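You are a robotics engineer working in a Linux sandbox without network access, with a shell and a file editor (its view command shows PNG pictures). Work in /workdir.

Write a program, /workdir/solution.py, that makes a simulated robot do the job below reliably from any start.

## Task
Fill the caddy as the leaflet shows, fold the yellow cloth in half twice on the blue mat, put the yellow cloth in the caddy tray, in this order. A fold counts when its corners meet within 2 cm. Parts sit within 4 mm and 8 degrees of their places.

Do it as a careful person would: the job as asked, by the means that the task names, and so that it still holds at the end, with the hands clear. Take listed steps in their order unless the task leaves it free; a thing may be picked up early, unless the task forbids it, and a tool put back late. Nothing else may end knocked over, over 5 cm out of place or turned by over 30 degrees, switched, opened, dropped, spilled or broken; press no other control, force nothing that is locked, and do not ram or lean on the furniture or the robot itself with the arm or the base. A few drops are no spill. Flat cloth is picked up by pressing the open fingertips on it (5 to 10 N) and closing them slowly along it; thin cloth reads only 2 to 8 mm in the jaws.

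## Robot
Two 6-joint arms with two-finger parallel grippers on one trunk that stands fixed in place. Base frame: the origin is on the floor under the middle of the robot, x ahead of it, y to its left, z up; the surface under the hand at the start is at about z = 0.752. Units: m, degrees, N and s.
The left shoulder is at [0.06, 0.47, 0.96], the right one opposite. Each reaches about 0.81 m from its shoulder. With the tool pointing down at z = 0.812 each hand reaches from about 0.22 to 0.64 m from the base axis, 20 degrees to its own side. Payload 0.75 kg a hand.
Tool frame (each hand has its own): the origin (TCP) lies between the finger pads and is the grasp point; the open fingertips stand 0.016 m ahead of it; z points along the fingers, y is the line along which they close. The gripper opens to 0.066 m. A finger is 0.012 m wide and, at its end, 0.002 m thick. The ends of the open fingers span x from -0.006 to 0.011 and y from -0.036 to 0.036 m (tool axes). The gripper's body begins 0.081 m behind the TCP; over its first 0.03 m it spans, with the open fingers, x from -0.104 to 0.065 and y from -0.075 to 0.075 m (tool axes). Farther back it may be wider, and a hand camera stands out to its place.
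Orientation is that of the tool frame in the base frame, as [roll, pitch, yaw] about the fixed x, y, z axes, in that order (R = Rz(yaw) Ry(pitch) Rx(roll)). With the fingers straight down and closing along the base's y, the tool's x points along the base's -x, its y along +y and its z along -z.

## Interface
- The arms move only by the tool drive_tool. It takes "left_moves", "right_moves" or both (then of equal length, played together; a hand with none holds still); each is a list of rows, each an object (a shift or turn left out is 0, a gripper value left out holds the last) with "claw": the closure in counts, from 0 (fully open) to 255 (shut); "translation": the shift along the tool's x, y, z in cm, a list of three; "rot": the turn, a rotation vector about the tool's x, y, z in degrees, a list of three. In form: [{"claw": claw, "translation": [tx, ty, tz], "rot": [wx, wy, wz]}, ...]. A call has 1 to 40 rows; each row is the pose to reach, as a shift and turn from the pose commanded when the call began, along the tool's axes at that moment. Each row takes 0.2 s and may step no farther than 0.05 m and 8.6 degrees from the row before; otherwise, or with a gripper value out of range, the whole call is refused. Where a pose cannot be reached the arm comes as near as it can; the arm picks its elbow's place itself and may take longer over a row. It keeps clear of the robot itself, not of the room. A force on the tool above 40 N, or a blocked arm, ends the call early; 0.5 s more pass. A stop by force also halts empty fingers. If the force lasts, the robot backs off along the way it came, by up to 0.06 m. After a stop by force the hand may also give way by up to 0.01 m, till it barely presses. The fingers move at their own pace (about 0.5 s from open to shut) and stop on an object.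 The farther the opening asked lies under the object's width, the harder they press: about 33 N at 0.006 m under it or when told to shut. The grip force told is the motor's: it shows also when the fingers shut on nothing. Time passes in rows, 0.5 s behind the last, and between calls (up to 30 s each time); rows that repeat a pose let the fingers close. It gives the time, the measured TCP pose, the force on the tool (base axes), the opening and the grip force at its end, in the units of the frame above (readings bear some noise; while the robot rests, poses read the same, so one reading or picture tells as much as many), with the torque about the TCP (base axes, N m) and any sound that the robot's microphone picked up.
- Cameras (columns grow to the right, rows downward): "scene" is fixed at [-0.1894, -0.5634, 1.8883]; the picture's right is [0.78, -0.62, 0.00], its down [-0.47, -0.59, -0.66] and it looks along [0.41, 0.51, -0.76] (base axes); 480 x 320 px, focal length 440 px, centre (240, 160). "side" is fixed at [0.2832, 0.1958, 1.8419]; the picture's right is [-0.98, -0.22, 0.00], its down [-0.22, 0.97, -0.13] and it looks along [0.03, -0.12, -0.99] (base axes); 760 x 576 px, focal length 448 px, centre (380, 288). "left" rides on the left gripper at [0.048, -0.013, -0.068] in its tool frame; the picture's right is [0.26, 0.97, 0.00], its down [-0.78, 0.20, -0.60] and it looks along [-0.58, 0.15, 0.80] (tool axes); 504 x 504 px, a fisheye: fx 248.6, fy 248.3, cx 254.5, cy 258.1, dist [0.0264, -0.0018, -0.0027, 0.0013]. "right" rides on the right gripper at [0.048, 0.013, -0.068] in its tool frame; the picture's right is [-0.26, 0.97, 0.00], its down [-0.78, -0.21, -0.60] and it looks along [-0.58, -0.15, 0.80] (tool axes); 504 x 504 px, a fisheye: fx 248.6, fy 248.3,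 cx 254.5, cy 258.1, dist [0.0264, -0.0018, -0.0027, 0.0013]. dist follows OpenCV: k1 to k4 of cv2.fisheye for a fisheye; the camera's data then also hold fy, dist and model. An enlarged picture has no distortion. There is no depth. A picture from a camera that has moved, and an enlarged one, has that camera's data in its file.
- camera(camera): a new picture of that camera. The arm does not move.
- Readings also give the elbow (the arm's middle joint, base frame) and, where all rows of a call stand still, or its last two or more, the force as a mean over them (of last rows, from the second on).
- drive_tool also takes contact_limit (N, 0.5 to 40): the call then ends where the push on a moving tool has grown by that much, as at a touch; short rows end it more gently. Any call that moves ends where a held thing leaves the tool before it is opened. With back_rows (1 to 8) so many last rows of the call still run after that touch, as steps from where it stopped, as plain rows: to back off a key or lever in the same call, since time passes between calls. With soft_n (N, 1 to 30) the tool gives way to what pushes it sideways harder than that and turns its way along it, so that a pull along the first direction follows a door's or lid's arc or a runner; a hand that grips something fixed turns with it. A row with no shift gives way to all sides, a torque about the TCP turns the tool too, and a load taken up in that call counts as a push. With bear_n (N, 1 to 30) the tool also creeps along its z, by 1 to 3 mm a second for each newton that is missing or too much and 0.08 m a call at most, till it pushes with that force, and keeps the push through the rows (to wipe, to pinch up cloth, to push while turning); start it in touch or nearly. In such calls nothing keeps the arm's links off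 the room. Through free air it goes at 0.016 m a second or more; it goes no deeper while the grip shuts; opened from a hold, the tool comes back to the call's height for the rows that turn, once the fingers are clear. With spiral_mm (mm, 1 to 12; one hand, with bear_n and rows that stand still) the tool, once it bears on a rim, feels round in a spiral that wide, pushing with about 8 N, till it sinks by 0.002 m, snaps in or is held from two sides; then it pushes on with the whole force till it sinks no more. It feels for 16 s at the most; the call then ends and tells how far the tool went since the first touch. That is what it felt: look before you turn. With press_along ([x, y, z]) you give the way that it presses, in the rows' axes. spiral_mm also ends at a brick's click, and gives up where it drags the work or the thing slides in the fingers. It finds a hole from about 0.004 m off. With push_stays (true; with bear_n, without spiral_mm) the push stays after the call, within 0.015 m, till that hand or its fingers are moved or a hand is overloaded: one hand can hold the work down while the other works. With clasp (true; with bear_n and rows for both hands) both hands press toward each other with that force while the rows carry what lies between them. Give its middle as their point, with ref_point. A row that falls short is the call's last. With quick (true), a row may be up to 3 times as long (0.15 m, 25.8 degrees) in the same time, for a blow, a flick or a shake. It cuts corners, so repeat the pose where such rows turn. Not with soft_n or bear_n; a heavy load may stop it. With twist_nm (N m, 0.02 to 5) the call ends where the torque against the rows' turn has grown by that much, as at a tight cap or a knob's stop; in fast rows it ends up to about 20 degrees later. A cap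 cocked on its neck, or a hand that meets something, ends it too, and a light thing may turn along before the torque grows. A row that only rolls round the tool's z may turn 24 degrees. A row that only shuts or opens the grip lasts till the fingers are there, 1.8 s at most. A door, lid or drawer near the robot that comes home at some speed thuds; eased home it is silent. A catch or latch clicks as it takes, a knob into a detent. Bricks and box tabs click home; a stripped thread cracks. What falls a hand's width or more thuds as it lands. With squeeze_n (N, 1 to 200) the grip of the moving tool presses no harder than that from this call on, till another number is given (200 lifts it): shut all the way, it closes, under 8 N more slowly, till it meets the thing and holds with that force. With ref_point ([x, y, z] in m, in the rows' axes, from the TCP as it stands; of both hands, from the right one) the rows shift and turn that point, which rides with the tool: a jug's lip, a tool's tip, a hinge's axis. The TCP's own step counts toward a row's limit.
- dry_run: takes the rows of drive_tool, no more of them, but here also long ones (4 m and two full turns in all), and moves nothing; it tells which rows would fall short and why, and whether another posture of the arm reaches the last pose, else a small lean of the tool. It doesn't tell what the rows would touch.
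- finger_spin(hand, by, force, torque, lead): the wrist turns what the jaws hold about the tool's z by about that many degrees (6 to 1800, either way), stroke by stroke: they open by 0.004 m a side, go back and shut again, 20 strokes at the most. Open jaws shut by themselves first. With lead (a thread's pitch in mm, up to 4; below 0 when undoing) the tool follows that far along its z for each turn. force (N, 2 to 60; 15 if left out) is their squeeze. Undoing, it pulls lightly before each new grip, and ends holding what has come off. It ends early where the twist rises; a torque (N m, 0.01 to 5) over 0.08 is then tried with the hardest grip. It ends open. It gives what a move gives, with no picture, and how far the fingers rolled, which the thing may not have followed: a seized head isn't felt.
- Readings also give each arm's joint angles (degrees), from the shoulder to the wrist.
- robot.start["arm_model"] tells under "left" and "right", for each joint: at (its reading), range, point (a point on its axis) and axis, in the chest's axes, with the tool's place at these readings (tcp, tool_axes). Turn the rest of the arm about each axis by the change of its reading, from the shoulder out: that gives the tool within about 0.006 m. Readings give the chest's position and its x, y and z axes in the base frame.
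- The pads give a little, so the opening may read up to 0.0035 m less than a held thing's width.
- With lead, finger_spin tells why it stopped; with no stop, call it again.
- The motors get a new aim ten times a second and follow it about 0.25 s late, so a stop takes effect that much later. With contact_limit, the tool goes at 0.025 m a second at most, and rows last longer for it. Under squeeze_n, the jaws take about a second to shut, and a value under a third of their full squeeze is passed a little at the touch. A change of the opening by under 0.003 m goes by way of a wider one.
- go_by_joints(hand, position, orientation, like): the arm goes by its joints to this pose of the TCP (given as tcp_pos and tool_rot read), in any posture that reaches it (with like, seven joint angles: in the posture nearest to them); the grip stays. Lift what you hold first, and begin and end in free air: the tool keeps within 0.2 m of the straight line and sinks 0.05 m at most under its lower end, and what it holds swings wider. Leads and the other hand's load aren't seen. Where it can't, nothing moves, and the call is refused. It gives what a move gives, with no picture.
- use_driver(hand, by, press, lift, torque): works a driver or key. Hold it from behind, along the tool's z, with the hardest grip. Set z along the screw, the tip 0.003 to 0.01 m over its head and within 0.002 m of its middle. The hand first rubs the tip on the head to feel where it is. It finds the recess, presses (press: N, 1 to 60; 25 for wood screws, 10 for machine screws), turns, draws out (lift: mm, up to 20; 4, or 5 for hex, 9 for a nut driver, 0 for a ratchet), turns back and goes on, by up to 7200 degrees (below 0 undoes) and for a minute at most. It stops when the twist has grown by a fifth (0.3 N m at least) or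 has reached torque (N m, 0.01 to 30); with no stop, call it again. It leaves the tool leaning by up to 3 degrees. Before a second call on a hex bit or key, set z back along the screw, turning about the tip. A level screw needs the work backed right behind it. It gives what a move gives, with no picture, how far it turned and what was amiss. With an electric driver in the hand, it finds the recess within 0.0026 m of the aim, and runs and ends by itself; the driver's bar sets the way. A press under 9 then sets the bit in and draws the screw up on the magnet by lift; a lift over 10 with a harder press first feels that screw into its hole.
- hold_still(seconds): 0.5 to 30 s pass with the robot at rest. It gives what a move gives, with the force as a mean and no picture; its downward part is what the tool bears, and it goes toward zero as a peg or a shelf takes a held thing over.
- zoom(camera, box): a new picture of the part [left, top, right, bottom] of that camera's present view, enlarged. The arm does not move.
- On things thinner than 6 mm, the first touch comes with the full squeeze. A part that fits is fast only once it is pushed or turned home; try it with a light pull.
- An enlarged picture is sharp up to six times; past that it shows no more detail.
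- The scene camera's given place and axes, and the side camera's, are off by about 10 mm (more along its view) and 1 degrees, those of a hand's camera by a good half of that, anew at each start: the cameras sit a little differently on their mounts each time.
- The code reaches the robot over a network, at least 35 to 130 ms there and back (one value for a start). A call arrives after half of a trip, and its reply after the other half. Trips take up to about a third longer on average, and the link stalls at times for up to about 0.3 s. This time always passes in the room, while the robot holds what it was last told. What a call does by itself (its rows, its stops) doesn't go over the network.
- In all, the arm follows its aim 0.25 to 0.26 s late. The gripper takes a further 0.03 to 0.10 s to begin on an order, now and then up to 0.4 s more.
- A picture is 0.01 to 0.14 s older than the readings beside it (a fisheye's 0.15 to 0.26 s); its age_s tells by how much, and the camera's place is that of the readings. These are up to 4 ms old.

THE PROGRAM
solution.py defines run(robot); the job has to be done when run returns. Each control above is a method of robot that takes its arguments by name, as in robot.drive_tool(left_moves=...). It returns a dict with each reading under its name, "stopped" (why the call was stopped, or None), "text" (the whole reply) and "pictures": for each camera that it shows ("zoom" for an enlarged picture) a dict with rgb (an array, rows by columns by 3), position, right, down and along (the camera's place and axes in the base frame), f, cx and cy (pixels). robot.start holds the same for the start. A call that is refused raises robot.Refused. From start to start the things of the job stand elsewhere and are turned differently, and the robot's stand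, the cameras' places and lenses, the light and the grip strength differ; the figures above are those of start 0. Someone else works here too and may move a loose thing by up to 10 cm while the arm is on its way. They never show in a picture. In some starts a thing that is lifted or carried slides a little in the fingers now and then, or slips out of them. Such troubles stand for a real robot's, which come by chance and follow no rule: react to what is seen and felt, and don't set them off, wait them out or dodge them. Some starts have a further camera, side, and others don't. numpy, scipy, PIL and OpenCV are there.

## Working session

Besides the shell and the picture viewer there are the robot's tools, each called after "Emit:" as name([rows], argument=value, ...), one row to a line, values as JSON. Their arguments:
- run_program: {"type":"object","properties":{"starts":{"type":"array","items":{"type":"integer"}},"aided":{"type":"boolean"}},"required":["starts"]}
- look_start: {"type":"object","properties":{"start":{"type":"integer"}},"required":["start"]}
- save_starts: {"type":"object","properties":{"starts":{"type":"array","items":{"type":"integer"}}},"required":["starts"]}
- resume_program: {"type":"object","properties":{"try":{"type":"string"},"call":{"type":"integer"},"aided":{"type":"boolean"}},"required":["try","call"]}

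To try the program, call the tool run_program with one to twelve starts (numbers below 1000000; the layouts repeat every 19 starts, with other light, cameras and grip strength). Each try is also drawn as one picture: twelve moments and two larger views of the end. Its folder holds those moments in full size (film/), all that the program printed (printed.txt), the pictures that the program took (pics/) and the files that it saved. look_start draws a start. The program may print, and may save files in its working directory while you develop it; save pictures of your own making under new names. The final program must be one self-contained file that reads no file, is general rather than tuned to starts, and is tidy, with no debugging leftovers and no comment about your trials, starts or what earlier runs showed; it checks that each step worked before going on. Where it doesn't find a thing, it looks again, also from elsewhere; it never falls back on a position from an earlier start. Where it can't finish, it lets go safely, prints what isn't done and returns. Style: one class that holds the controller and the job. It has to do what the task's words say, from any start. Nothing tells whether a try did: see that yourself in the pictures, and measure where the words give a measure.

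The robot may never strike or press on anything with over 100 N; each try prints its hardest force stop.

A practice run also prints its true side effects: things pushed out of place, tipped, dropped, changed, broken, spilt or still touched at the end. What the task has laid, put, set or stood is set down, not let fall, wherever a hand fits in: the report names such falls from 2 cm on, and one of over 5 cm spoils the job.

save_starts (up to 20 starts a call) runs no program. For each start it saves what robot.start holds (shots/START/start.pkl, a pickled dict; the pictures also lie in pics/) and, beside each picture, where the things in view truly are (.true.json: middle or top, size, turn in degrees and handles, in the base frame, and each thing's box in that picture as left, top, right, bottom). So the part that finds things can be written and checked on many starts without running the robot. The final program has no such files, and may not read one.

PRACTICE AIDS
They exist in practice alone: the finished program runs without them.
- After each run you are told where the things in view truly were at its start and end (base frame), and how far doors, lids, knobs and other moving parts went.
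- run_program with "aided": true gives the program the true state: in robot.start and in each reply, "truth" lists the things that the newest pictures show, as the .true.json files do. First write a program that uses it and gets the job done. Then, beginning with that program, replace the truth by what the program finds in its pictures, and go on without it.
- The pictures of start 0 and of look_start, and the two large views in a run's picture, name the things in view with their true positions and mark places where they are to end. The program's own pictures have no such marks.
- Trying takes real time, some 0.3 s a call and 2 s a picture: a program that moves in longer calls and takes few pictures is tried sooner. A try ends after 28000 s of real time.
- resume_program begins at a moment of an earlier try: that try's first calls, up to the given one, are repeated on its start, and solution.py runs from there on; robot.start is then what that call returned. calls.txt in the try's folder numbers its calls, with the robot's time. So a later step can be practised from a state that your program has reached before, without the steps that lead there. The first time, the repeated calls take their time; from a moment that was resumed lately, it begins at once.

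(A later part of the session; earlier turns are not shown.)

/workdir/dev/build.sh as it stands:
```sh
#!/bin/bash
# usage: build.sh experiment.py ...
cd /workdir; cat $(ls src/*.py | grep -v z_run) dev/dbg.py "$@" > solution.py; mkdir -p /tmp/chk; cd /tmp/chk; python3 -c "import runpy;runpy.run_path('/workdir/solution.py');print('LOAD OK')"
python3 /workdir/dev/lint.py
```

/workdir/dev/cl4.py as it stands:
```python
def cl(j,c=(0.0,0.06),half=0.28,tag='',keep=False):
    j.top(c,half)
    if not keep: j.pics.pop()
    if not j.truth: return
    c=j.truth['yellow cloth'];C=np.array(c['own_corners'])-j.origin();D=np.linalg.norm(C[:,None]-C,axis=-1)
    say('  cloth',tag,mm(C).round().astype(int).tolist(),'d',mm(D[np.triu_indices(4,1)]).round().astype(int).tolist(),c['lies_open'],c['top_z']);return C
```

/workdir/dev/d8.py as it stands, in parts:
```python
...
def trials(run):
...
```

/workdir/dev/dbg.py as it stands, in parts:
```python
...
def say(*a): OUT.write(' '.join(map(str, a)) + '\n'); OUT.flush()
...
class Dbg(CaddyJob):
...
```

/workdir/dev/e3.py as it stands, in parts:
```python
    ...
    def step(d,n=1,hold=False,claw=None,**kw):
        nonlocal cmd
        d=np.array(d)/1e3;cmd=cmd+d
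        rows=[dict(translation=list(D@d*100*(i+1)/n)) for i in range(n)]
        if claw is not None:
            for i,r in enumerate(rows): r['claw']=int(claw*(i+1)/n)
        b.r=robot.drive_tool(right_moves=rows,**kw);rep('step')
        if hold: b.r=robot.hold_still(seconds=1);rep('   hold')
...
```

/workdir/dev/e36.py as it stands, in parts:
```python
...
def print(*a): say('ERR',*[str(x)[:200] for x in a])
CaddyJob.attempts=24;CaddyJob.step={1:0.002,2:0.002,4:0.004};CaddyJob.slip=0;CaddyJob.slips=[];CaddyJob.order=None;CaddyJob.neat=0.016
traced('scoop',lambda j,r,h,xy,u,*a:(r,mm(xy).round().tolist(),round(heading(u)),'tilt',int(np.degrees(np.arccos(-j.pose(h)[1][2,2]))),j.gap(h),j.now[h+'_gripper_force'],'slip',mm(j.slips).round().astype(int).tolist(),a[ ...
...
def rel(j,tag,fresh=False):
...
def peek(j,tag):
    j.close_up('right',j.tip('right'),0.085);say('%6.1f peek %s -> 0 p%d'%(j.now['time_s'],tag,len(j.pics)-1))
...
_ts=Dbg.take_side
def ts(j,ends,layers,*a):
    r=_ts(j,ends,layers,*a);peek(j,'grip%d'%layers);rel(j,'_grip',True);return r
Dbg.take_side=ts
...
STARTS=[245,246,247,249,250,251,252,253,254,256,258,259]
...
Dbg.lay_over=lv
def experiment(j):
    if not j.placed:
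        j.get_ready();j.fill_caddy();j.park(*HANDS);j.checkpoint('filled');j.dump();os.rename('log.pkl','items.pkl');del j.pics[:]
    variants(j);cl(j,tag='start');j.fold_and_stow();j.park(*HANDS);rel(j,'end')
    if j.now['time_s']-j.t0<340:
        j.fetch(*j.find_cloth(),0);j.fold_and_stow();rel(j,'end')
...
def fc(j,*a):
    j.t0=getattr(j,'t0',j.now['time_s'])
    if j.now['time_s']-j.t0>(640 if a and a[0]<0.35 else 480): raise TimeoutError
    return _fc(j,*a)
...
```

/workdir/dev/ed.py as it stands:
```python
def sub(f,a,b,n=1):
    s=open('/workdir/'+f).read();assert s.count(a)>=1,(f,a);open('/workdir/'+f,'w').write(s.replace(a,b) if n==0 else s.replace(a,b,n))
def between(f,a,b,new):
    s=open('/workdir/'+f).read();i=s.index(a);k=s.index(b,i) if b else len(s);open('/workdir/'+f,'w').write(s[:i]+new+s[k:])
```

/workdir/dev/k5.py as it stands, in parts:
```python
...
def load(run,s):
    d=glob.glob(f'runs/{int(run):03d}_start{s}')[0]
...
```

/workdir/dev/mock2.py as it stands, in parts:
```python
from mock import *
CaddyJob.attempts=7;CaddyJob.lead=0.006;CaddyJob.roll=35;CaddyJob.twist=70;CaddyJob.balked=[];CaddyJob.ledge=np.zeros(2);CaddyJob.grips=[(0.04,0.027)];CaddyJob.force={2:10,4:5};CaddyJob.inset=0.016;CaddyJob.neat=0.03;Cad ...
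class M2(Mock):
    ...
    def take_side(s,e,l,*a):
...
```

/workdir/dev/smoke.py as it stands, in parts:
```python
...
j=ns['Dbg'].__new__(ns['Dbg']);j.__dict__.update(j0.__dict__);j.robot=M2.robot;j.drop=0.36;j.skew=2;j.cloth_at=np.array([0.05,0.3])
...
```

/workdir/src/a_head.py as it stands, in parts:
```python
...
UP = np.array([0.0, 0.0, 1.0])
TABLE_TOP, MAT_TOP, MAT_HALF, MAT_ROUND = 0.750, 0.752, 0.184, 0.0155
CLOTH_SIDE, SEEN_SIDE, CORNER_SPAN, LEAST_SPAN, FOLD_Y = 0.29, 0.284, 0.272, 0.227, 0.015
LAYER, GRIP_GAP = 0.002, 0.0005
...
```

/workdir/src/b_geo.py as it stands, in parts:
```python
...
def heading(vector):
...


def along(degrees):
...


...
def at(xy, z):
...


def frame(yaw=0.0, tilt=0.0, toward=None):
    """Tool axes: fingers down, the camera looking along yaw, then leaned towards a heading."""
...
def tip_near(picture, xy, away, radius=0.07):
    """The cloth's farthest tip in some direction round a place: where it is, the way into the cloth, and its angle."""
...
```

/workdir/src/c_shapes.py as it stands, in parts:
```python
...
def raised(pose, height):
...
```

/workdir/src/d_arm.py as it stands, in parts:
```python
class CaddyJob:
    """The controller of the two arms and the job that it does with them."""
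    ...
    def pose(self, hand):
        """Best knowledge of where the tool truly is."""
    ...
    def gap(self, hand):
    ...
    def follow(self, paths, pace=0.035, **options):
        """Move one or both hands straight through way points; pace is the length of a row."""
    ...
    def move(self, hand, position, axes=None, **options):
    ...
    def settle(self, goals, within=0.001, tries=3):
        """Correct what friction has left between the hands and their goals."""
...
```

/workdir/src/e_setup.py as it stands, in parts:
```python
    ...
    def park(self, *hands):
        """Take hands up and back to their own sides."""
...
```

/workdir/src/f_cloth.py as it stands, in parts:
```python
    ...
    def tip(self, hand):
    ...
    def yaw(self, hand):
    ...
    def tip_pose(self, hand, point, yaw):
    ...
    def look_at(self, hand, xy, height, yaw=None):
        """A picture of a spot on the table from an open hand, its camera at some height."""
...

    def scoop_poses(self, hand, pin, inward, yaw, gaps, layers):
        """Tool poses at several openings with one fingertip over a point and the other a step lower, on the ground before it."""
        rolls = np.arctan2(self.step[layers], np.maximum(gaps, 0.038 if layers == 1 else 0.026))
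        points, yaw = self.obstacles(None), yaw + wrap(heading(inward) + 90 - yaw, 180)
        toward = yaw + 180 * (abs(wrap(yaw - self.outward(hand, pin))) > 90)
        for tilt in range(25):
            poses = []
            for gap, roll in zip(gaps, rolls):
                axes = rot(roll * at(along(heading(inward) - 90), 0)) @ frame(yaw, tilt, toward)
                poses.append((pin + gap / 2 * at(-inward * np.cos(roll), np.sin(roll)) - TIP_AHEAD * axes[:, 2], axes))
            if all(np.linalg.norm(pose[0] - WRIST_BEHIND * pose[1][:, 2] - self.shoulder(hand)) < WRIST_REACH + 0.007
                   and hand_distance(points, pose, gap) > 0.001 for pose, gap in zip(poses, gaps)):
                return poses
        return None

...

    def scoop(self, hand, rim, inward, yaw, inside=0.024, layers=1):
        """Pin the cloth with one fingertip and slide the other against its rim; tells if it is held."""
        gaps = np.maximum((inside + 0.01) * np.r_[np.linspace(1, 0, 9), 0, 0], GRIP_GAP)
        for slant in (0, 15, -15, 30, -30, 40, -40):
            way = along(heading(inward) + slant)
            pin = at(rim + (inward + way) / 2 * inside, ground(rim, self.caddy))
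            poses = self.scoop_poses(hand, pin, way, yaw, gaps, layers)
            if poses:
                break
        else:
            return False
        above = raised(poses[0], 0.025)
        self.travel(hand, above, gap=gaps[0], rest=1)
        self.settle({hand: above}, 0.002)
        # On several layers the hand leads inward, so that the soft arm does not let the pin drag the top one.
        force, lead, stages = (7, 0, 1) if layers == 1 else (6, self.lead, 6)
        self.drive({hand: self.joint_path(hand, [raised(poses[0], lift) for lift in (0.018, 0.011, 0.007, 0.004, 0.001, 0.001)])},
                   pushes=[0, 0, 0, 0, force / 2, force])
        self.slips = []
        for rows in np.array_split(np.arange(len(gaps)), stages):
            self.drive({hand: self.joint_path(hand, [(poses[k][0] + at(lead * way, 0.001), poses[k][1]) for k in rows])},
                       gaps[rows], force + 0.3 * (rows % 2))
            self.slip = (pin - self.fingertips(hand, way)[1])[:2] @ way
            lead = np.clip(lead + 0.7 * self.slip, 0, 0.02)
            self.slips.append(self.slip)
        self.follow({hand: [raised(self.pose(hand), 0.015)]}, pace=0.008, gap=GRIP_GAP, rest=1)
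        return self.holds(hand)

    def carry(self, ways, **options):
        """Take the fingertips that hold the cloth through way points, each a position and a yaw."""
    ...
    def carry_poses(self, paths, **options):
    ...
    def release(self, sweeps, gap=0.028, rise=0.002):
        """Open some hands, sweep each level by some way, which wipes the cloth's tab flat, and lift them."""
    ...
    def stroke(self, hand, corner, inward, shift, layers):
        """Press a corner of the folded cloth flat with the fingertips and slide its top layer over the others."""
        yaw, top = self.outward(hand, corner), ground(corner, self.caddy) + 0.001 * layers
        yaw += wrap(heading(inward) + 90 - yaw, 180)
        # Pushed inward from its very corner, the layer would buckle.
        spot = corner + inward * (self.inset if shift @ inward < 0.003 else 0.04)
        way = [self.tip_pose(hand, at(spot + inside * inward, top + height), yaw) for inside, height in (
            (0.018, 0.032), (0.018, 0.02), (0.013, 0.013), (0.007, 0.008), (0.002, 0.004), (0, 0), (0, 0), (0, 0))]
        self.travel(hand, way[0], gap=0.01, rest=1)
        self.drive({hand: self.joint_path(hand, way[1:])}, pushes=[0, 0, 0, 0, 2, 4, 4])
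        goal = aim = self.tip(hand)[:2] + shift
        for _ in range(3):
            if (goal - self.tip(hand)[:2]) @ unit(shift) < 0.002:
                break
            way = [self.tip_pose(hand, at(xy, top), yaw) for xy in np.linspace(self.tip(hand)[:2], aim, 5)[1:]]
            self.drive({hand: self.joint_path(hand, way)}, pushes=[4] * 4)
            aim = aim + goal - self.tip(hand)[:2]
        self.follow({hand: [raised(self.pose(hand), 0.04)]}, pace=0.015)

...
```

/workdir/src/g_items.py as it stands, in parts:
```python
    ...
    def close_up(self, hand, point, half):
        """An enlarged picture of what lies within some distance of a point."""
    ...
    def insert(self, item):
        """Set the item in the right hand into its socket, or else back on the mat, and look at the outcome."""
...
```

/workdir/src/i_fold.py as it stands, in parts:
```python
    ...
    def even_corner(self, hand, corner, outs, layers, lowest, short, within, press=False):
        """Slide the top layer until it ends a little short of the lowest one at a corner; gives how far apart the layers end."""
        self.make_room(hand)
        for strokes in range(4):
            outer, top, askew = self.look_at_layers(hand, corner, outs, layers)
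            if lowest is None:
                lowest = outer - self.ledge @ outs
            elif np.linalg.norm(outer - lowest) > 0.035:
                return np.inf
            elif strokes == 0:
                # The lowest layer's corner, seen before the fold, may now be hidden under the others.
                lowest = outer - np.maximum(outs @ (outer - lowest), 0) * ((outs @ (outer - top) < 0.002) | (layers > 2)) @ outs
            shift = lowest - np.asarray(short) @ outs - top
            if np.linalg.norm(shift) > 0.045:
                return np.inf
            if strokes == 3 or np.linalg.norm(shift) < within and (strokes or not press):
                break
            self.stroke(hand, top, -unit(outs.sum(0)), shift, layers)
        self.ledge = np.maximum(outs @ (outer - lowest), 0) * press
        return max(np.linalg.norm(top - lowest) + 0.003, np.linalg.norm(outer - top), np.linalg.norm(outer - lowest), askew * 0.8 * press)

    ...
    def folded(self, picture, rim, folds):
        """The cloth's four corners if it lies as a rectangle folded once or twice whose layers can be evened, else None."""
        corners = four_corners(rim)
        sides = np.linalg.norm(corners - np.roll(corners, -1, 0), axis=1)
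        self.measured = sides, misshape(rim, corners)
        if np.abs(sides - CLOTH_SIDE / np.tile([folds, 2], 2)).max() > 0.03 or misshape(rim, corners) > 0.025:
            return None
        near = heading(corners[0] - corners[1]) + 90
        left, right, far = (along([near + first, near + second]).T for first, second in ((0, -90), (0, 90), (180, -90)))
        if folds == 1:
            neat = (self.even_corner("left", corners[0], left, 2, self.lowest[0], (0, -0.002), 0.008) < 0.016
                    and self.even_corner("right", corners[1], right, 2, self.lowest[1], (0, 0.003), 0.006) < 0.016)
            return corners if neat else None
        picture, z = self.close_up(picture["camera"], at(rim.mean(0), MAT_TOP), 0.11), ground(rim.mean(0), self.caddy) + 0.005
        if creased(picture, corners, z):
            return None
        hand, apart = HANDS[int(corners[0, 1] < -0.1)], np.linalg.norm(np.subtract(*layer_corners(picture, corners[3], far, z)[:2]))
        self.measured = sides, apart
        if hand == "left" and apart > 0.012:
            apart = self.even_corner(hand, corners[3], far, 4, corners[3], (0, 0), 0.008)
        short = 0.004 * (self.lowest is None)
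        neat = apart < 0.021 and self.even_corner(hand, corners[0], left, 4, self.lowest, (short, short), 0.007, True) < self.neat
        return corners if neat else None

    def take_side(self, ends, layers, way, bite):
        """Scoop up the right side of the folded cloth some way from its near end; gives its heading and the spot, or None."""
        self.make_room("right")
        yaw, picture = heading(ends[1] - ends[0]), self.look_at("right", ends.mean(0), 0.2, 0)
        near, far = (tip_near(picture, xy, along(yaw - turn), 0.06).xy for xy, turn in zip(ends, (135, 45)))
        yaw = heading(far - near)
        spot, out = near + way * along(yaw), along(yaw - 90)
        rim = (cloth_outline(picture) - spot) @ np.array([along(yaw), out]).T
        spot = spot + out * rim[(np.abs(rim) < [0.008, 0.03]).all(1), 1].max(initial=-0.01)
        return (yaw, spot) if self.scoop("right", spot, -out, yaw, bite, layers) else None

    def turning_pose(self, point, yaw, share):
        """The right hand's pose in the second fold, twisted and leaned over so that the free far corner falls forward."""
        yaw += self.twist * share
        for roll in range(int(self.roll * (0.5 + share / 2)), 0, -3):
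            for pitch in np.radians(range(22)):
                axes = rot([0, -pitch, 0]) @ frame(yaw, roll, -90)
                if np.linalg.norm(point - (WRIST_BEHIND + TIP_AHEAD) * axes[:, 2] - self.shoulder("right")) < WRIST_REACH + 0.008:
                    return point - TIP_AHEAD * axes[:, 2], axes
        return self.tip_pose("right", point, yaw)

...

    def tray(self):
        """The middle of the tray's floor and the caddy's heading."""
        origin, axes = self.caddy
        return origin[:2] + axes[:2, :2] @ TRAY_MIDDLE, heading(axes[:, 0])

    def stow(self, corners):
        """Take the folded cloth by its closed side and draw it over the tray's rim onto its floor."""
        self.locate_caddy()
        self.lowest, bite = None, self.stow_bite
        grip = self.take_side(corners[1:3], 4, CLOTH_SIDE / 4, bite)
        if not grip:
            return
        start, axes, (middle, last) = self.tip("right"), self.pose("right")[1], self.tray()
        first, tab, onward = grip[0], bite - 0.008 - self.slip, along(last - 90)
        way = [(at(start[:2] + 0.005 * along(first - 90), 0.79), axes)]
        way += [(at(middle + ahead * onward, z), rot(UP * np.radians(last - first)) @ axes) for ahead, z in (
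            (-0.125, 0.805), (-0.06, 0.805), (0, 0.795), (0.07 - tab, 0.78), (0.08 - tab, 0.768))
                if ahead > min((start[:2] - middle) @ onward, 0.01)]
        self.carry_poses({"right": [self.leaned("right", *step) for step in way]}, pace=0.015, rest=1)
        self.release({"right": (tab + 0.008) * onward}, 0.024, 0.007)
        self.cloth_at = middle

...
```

View /workdir/v/a.png

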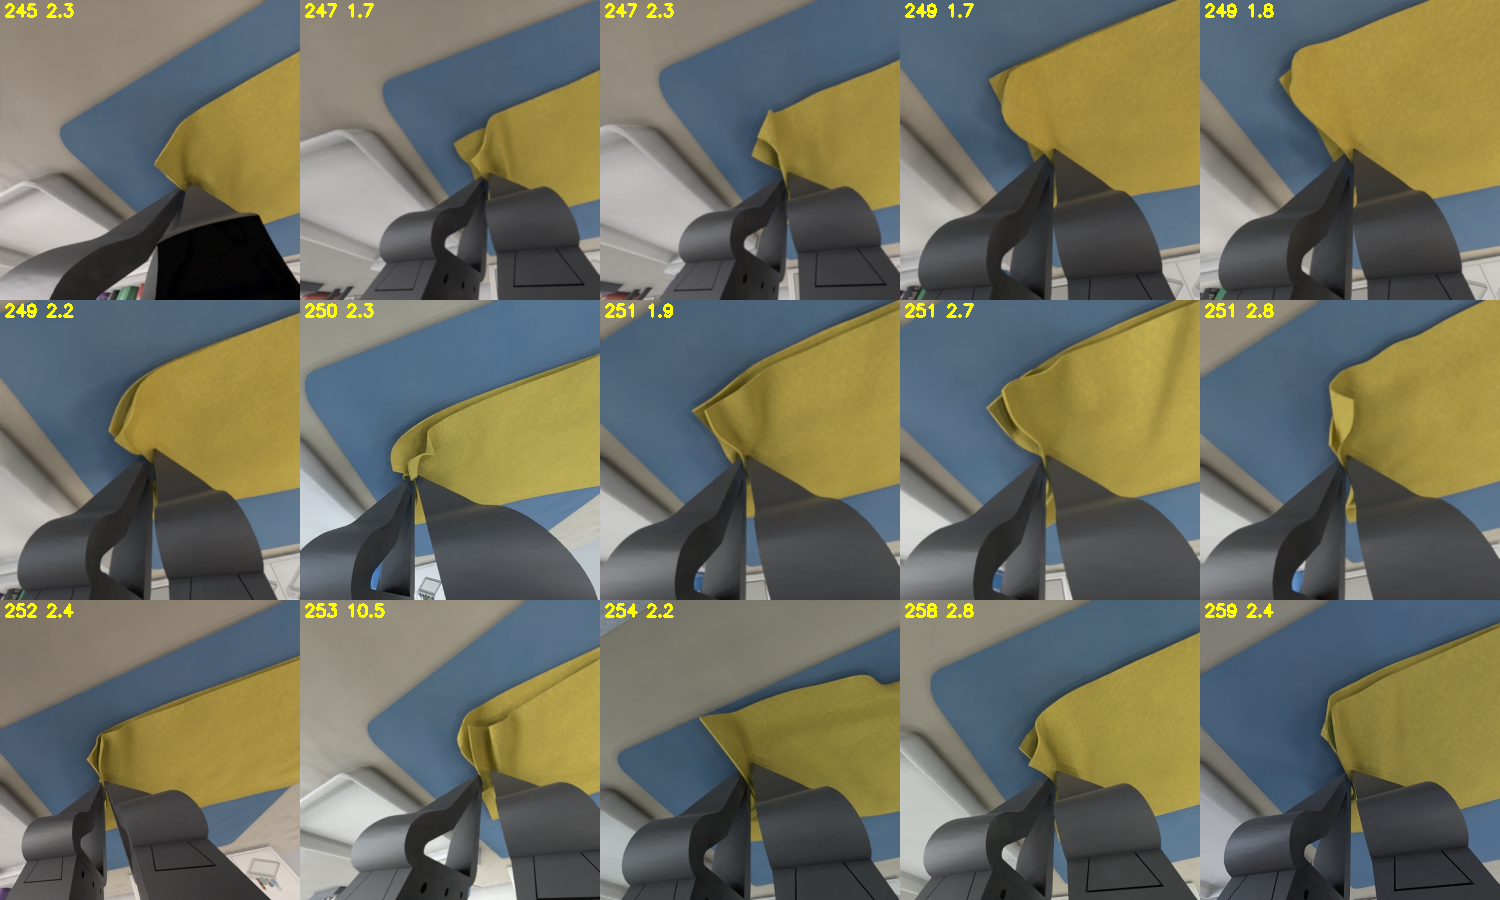

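```bash
cd /workdir && mkdir -p old/v9 && cp src/* old/v9/ && python3 - <<'E'
import sys;sys.path.insert(0,'dev')
from ed import sub
F='src/f_cloth.py';I='src/i_fold.py'
sub(F,'def scoop_poses(self, hand, pin, inward, yaw, gaps, layers):','def scoop_poses(self, hand, pin, inward, yaw, gaps, rolls):')
sub(F,'''one fingertip over a point and the other a step lower, on the ground before it."""
        rolls = np.arctan2(self.step[layers], np.maximum(gaps, 0.038 if layers == 1 else 0.026))
''','''one fingertip over a point and the other rolled down to the ground before it."""
''')
sub(F,'''inside=0.024, layers=1):
        """Pin the cloth with one fingertip and slide the other against its rim; tells if it is held."""
        gaps = np.maximum((inside + 0.01) * np.r_[np.linspace(1, 0, 9), 0, 0], GRIP_GAP)
''','''inside=0.024, stack=None):
        """Pin the cloth, or a stack of its layers of some height, with one fingertip and slide the other against its rim.

        Tells if it is held.
        """
        gaps = np.maximum((inside + 0.01) * np.r_[np.linspace(1, 0, 9), 0, 0], GRIP_GAP)
        rolls = np.arctan2(stack or LAYER, np.maximum(gaps, 0.026 if stack else 0.038))
''')
sub(F,'yaw, gaps, layers)\n            if poses','yaw, gaps, rolls)\n            if poses')
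sub(F,'(7, 0, 1) if layers == 1 else (6, self.lead, 6)','(6, self.lead, 6) if stack else (7, 0, 1)')
sub(F,'(self.inset if','(0.012 if')
sub(I,'def take_side(self, ends, layers, way, bite):','def take_side(self, ends, way, bite, stack):')
sub(I,'yaw, bite, layers) else None','yaw, bite, stack) else None')
sub(I,'''                # The lowest layer's corner, seen before the fold, may now be hidden under the others.
                lowest = outer - np.maximum(outs @ (outer - lowest), 0) * ((outs @ (outer - top) < 0.002) | (layers > 2)) @ outs
''','''                # The lowest layer's corner, seen before the fold, may now be hidden under the others.
                beyond = np.maximum(outs @ (outer - lowest), 0)
                lowest = outer - beyond * ((outs @ (outer - top) < 0.002) | (beyond > 0.012) | (layers > 2)) @ outs
            if layers == 2:
                top = top + outs @ (outer - top) * (outs @ (outer - lowest) > 0.012) @ outs
''')
s=open(I).read()
a=s.index('    def turning_pose');b=s.index('    def tray(self)')
s=s[:a]+'''    def peel_over(self, start, end, yaws):
        """Peel the strip's end over, low and slanting to the far side at first, so that its free far corner turns over too."""
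        far = along(heading(end - start) - 90)
        path = [self.tip_pose("right", start + share * (end - start) + at(aside * far, height),
                              yaws[0] + share * (yaws[1] - yaws[0]) - 300 * aside) for share, aside, height in self.peel]
        self.carry_poses({"right": path}, pace=0.02, rest=1)
        self.settle({"right": path[-1]}, 0.002, 2)

    def fold_again(self, corners):
        """Draw the strip by its right end till the left one is within reach, and lay the one on the other; tells if it did."""
        way, bite, stack = self.grips[self.regrips % len(self.grips)]
        self.regrips += 1
        grip = self.take_side(corners[1:3], way, bite, stack)
        if not grip or not 0.00195 < self.gap("right") < 0.0065:
            self.follow({"right": [raised(self.pose("right"), -0.01)]}, pace=0.008)
            self.release({"right": np.array([0, -0.03])}, 0.024, 0)
            return False
        (first, spot), yaw, tab = grip, self.yaw("right"), bite - 0.008
        pull = np.array([0, min(max(self.tray()[0][1] + 0.12, -0.19) - corners[1:3, 1].min(), 0)])
        start = at(spot + pull + (bite - self.slip) * along(first + 90), MAT_TOP + 0.012)
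        self.carry({"right": [(start, yaw)]}, pace=0.012, rest=1)
        ends = corners[[0, 3]] + pull
        picture = self.look_at("left", ends.mean(0), 0.2, 0)
        near, far = (tip_near(picture, xy, along(first + turn), 0.06).xy for xy, turn in zip(ends, (135, 45)))
        self.park("left")
        last = heading(far - near)
        onward = along(last + 90)
        self.peel_over(start, at(near + (way - 0.003) * along(last) - tab * onward, MAT_TOP + 0.016), (yaw, yaw + last - first))
        self.release({"right": (tab + 0.014) * onward}, 0.024, 0.003)
        self.cloth_at, self.lowest = (near + far) / 2 - CLOTH_SIDE / 4 * onward, near + 0.002 * along(last + 135)
        return True

'''+s[b:]
s=s.replace('''        self.lowest, bite = None, self.stow_bite
        grip = self.take_side(corners[1:3], 4, CLOTH_SIDE / 4, bite)''','''        self.lowest, bite = None, 0.021
        grip = self.take_side(corners[1:3], CLOTH_SIDE / 4, bite, self.stow_stack)''')
s=s.replace('''        way = [(at(start[:2] + 0.005 * along(first - 90), 0.79), axes)]''','''        way = [(start + at(0.005 * along(first - 90), 0.008), axes)]''')
s=s.replace('(-0.125, 0.805), (-0.06','(-0.165, 0.777), (-0.125, 0.805), (-0.06')
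s=s.replace('if ahead > min((start[:2] - middle) @ onward, 0.01)]','if ahead > min((start[:2] - middle) @ onward + 0.01, 0.01)]')
s=s.replace('< self.neat','< 0.016')
open(I,'w').write(s)
e=open('dev/e36.py').read()
e=e.replace("CaddyJob.step={1:0.002,2:0.002,4:0.004};","").replace(";CaddyJob.neat=0.016","")
e=e.replace('''def ts(j,ends,layers,*a):
    r=_ts(j,ends,layers,*a);peek(j,'grip%d'%layers)''','''def ts(j,ends,way,*a):
    r=_ts(j,ends,way,*a);peek(j,'grip%d'%(4 if way==CLOTH_SIDE/4 else 2))''')
a=e.index('STARTS=');b=e.index('def experiment')
e=e[:a]+'''STARTS=[260,261,262,263,264,265,266,267,268,269,270,271]
END=[(0.9,0.003,0.014),(1,0,0)]
PEELS={'dl':[(0.12,0.022,0.008),(0.34,0.06,0.012),(0.52,0.06,0.025),(0.78,0.025,0.028)]+END,
 'dh':[(0.12,0.022,0.008),(0.34,0.06,0.015),(0.52,0.04,0.075),(0.74,0.012,0.048)]+END,
 'ml':[(0.12,0.014,0.008),(0.3,0.033,0.012),(0.52,0.03,0.03),(0.78,0.012,0.03)]+END,
 'sl':[(0.12,0,0.008),(0.34,0,0.012),(0.52,0,0.025),(0.78,0,0.028)]+END,
 'sh':[(0.12,0,0.035),(0.3,0,0.07),(0.5,0,0.09),(0.74,0,0.048)]+END}
def variants(j):
    m=re.search(r'start(\\d+)',os.getcwd());n=int(m.group(1));k=STARTS.index(n) if n in STARTS else n%12
    w=[0.05,0.062,0.038][k%3];s=[0.002,0.0028][k//2%2];j.grips=[(w,0.027,s),(w+0.005,0.028,s+0.0007),(w-0.005,0.03,s+0.0007)];j.lead=0.004;j.stow_stack=[0.004,0.0055][k%2]
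    j.trials=[('dl','sl','ml','dh'),('dh','sh','sl','dl'),('sl','dh','dl','ml'),('ml','dl','sh','dh')][k//3];j.peel=PEELS[j.trials[0]]
    say('VARIANT',n,os.getcwd(),'two',w,s,*j.trials,'four',j.stow_stack)
_po=Dbg.peel_over
def shot(j,point,label):
    j.close_up('left',point,0.12);n=len(j.pics)-1;j.pics[n]['label']=label;j.pics[n]['end']=point;j.pics[n]['tip']=j.tip('right')
    say('%6.1f peek trial -> 0 p%d'%(j.now['time_s'],n),'TRIAL',label);rel(j,'_trial',True)
def po(j,start,end,yaws):
    j.move('left',np.array([-0.07,0.27,0.93]),frame(-90,42),rest=1);far=along(heading(end-start)-90)
    for k,name in enumerate(j.trials):
        if k:
            j.carry({'right':[(start+sh*(end-start)+z*UP,yaws[0]) for sh,z in((0.85,0.04),(0.5,0.115),(0.15,0.05),(0,0.01),(-0.03,0))]},pace=0.03,rest=1)
            shot(j,start+[0.02,0.04,0],'back')
        j.peel=PEELS[name][:2];_po(j,start,end,yaws);shot(j,start+[0.03,0.06,0],name+' mid')
        j.peel=PEELS[name][2:];_po(j,start,end,yaws);shot(j,end+[0.02,-0.04,0],name+' end')
    j.park('left');j.trials=j.trials[::-1][:2]
Dbg.peel_over=po
'''+e[b:]
open('dev/e37.py','w').write(e)
E
cat dev/mock2.py | head -70; dev/build.sh dev/cl4.py dev/e37.py; cat dev/smoke.py | head -40
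```

```text
from mock import *
CaddyJob.attempts=7;CaddyJob.lead=0.006;CaddyJob.roll=35;CaddyJob.twist=70;CaddyJob.balked=[];CaddyJob.ledge=np.zeros(2);CaddyJob.grips=[(0.04,0.027)];CaddyJob.force={2:10,4:5};CaddyJob.inset=0.016;CaddyJob.neat=0.03;CaddyJob.stow_bite=0.03;CaddyJob.step={1:0.002,2:0.002,4:0.004};CaddyJob.iron=0;CaddyJob.profile=[(-0.17,0.06),(-0.11,0.04),(-0.03,0.018),(0,0)]
class M2(Mock):
    robot=SimpleNamespace(Refused=KeyError)
    def drive(s,paths,*a,**k):
        r=super().drive(paths,*a,**k);s.low('apart',hands_apart(s.pose('left'),s.pose('right')));return r
    def draw_out(s,xy,away,goal):
        super().draw_out(xy,away,goal);w=55 if goal[1]<0.05 else -30;B=goal-0.016*along(w);s.poly=B+np.array([[0,0],0.29*along(w-22),0.36*along(w),0.16*along(w+45)]) if xy[1]>0.2 or w>0 else np.array([B,B+0.29*along(-56),[0.1,0.0],[0.04,0.2]])
    def low(s,k,v):
        if v<s.worst.get(k,(9e9,))[0]: s.worst[k]=(round(float(v),3),'.'.join(dict.fromkeys(f.name for f in traceback.extract_stack()[2:-1] if f.name not in('drive','play','follow','follow_apart','carry_poses','<genexpr>'))))
    def fold_once(s,e):
        r=super().fold_once(e);s.poly=rect(-0.142,0.003 if r else 0.085,FOLD_Y-0.145,FOLD_Y+0.145,s.skew);return r
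    def fold_again(s,c):
        s.pulled=-0.013;r=super().fold_again(c)
        if r: s.poly=rect(-0.142,0.003,s.pulled-0.145,s.pulled,s.skew)
        return r
    def take_side(s,e,l,*a):
        r=super().take_side(e,l,*a);s.calls=getattr(s,'calls',0)+1
        if l==2 and s.calls==1: s.now['right_finger_gap']=0.0017
        if l==2 and s.calls>1: s.now['right_finger_gap']=0.003;s.poly=rect(-0.142,0.003,s.pulled-0.2,s.pulled,s.skew)
        return r
    def look_at_layers(s,*a):
        o,t,k=super().look_at_layers(*a);s.looks=getattr(s,'looks',0)+1;return o,t+(s.looks%2)*np.array([0.006,-0.01]),k
    def locate_caddy(s):
        s.make_room('right');return s.look_at('right',np.array([-0.03,-0.27]),0.38,40)
    def stow(s,c):
        super().stow(c);s.poly=rect(-0.1375,0.0075,-0.3825,-0.2375)
    def hanging_length(s):
        s.move("right",np.array([-0.17,-0.36,0.92]),frame(70,20),rest=2,gap=FULL_GAP);T=s.shoulder('right')[:2]+[0.31,0.44];s.poly=T+np.array([[0,0],0.07*along(30),0.3*along(65),0.3*along(80),0.07*along(115)]);return s.drop
    def trail(s,y,span,drop,end):
        CaddyJob.trail(s,y,span,drop,end);s.poly=np.array([[-0.08,y],[0.05,y-0.17],[0.05,y+0.17]]) if drop<0.25 else rect(end-0.242,end+0.05,y-0.145,y+0.145,s.skew)
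    def put_cloth_down(s):
        print("  in",[f.name for f in traceback.extract_tb(sys.exc_info()[2])][:5]);super().put_cloth_down()
if __name__=='__main__':
  for shift,drop,skew in(((0,0),0.36,4),((0,0.05),0.4,-4),((-0.05,-0.05),0.3,5),((-0.05,0.05),0.39,0)):
    for what in 'fs':
      j=M2(np.array(shift));j.robot=M2.robot;j.drop=drop;j.skew=skew;j.cloth_at=np.array([0.05,0.3])
      try:
        j.poly=np.array([[0,0.376],[0.008,0.272],[0.193,0.209],[0.197,0.414]])
        if what=='f': j.fold_and_stow()
        else: j.poor_rounds=j.good_rounds=0;j.fold_once(j.spread(*j.find_cloth(),0))
        print('ok',what,round(j.t))
      except Exception as e: print("FAIL",e,[f.name for f in traceback.extract_tb(sys.exc_info()[2])][:6])
      print(shift,{k:v for k,v in j.worst.items() if v[0]<dict(room=0.004,apart=0.02,J6=12,J7=25).get(k,0.003)})
LOAD OK
name? glob 1874
"""exercise the debug wrappers offline: python3 dev/smoke.py cl4.py e27.py"""
import sys,os
from mock2 import *
import mock2
start=pickle.load(open('/workdir/shots/0/start.pkl','rb'))
ns=dict(vars(mock2))
class M3(M2):
    def drive(s,*a,**k):
        r=super().drive(*a,**k);s.now['time_s']=s.t;return r
    def snap(s,camera,box=None):
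        if camera in HANDS: return super().snap(camera,box)
        K=four_corners(s.poly) if np.ptp(s.poly[:,1])>0.2 else s.poly[[np.argmax(s.poly@along(135))]*4];K=K[[0,0,1,1]]+[[0,0],[0.012,0],[0,-0.011],[0.002,0.013]]
        s.truth={'blue mat':{'top':[0,0,0]},'yellow cloth':{'own_corners':np.c_[K,[0.753,0.77,0.77,0.754] if np.ptp(s.poly[:,1])>0.2 else [0.753,0.755,0.76,0.77]],'lies_open':0,'top_z':0}}
        return dict(start['pictures'][camera],camera=camera)
M3.learn_pose=lambda s,p:p.update(edge_fit=1.0)
ns['CaddyJob']=M3
src=''.join(open('/workdir/dev/'+f).read() for f in ['dbg.py']+sys.argv[1:])
j0=M3(np.zeros(2))
os.makedirs('/tmp/chk/x_start114',exist_ok=True);os.chdir('/tmp/chk/x_start114')
exec(src,ns)
j=ns['Dbg'].__new__(ns['Dbg']);j.__dict__.update(j0.__dict__);j.robot=M2.robot;j.drop=0.36;j.skew=2;j.cloth_at=np.array([0.05,0.3])
j.checkpoint=lambda n:None;j.fixed={k:v for k,v in start['pictures'].items() if k not in HANDS}
j.now.update(time_s=0,text='',**{h+k:0 for h in HANDS for k in('_gripper_force','_force')})
j.poly=np.array([[0,0.376],[0.008,0.272],[0.193,0.209],[0.197,0.414]])
if 'final_look' in ns: j.in_socket=lambda *a:True;ns['final_look'](j)
try: ns['experiment'](j)
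except TimeoutError: pass
ns['print']('x');j.dump()
sys.stdout.write(open('out.txt').read()[-int(os.environ.get("N",2500)):]);print(j.worst)
# fake robot: the real class up to its first move
import runpy
g=runpy.run_path('/workdir/solution.py')
class R:
    Refused=KeyError
    def drive_tool(s,**k): raise SystemError('first move')
r=R();r.start=start;g['run'](r);sys.stdout.write(open('out.txt').read()[-200:])
```

```bash
cd /workdir && python3 - <<'E'
import sys;sys.path.insert(0,'dev')
from ed import sub
M='dev/mock2.py'
sub(M,"CaddyJob.grips=[(0.04,0.027)]","CaddyJob.stow_stack=0.004;CaddyJob.peel=[(0.12,0.022,0.008),(0.34,0.06,0.012),(0.52,0.06,0.025),(0.78,0.025,0.028),(0.9,0.003,0.014),(1,0,0)];CaddyJob.grips=[(0.062,0.027,0.002)]")
sub(M,"s.pulled=-0.013;","s.pulled=0.10;")
sub(M,"r=super().take_side(e,l,*a);","r=super().take_side(e,l,*a);l=4 if l==CLOTH_SIDE/4 else 2;")
E
python3 dev/mock2.py; N=99999 python3 dev/smoke.py cl4.py e37.py 2>&1 | cut -c1-200 | tail -42; grep -h "shoulder\|chest" runs/046_start24[59]/*.txt | head -3; for s in 10 11 18; do python3 -c "
import json,glob
t=json.load(open(glob.glob('shots/$s/pics/*side.true.json')[0]))
t=t if isinstance(t,list) else t.get('things',t)
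print([x['top'] for x in t if x['name']=='blue mat'])"; done
```

```text
ok f 326
(0, 0) {}
ok s 135
(0, 0) {}
ok f 370
(0, 0.05) {'room': (0.002, 'fold_once.lay_down.carry')}
ok s 133
(0, 0.05) {'room': (0.002, 'fold_once.lay_down.carry')}
ok f 324
(-0.05, -0.05) {'apart': (0.011, 'fold_once.stretch.carry')}
ok s 137
(-0.05, -0.05) {'apart': (0.011, 'fold_once.stretch.carry')}
ok f 324
(-0.05, 0.05) {}
ok s 133
(-0.05, 0.05) {}
 291.0 peek end -> 0 p49
REL _held L (12,0,17) R (-2,-24,16)
  cloth fold_again [[-144, 97, 753], [-132, 97, 755], [-144, 86, 760], [-142, 110, 770]] d [12, 13, 22, 17, 22, 26] 0 0
REL fold_again (12,0,2) (0,-11,7) (2,13,17) max 26
 300.8 peek whole2 -> 0 p51
REL raw (12,0,2) (0,-11,7) (2,13,17) max 26
 302.8 shots raw -> 0 p54
SEEN l [6, 10] 0
 312.8 stroke left -> [-6, 10] p54
REL raw (12,0,2) (0,-11,7) (2,13,17) max 26
 318.2 shots raw -> 0 p56
SEEN l [0, 0] 0
 318.2 even_corner left -> 3 p56
 318.2 folded -> (True, [143.0, 143.0, 143.0, 143.0], 0.0) p56
 323.2 locate_caddy -> ([-37.3, -308.1, 750.0], np.float64(-0.37)) p57
 336.8 scoop right -> (True, [-67.0, -45.0], 92, 'tilt', 8, 0.002, 0, 'slip', [-5, -2, -1, -1, -2, -2], (0.021, 0.004)) p58
 336.8 peek grip4 -> 0 p59
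REL _grip (12,0,2) (0,-11,7) (2,13,17) max 26
 342.8 peek end -> 0 p60
REL _held (12,0,2) (0,-11,7) (2,13,17) max 26
  cloth stow [[-138, -238, 753], [-126, -238, 755], [-138, -248, 760], [-136, -224, 770]] d [12, 13, 22, 17, 22, 26] 0 0
REL stow (12,0,2) (0,-11,7) (2,13,17) max 26
 347.0 peek whole2 -> 0 p62
REL raw (12,0,2) (0,-11,7) (2,13,17) max 26
 349.0 shots raw -> 0 p65
SEEN r [6, 10] 0
 356.2 stroke right -> [-2, 6] p65
REL raw (12,0,2) (0,-11,7) (2,13,17) max 26
 358.8 shots raw -> 0 p67
SEEN r [0, 0] 0
 358.8 even_corner right -> 3 p67
 358.8 folded -> (True, [143.0, 145.0, 138.0, 146.0], 0.0) p67
  cloth end [[-138, -238, 753], [-126, -238, 755], [-138, -248, 760], [-136, -224, 770]] d [12, 13, 22, 17, 22, 26] 0 0
REL end (12,0,2) (0,-11,7) (2,13,17) max 26
ERR x
{'step': (0.015, 'fold_and_stow.fc.find_cloth.la.look_at.travel'), 'turn': (2.106, 'fold_and_stow.f.fold_again.po.park'), 'J6': (34.048, 'fold_and_stow.f.fold_once.take_ends.take_tip.scoop'), 'J7': (6
^
  File "/workdir/dev/smoke.py", line 35, in drive_tool
    def drive_tool(s,**k): raise SystemError('first move')
                           ^^^^^^^^^^^^^^^^^^^^^^^^^^^^^^^
SystemError: first move

[[0.47, 0.09, 0.752]]
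[[0.42, -0.01, 0.752]]
[[0.42, 0.09, 0.752]]
```

```bash
cd /workdir && sed -i 's/else 480): raise/else 400): raise/; s/j.t0<340/j.t0<200/' dev/e37.py && dev/build.sh dev/cl4.py dev/e37.py && N=99999 python3 dev/smoke.py cl4.py e37.py 2>&1 | grep -c TRIAL
```

```text
LOAD OK
name? glob 1874
11
```

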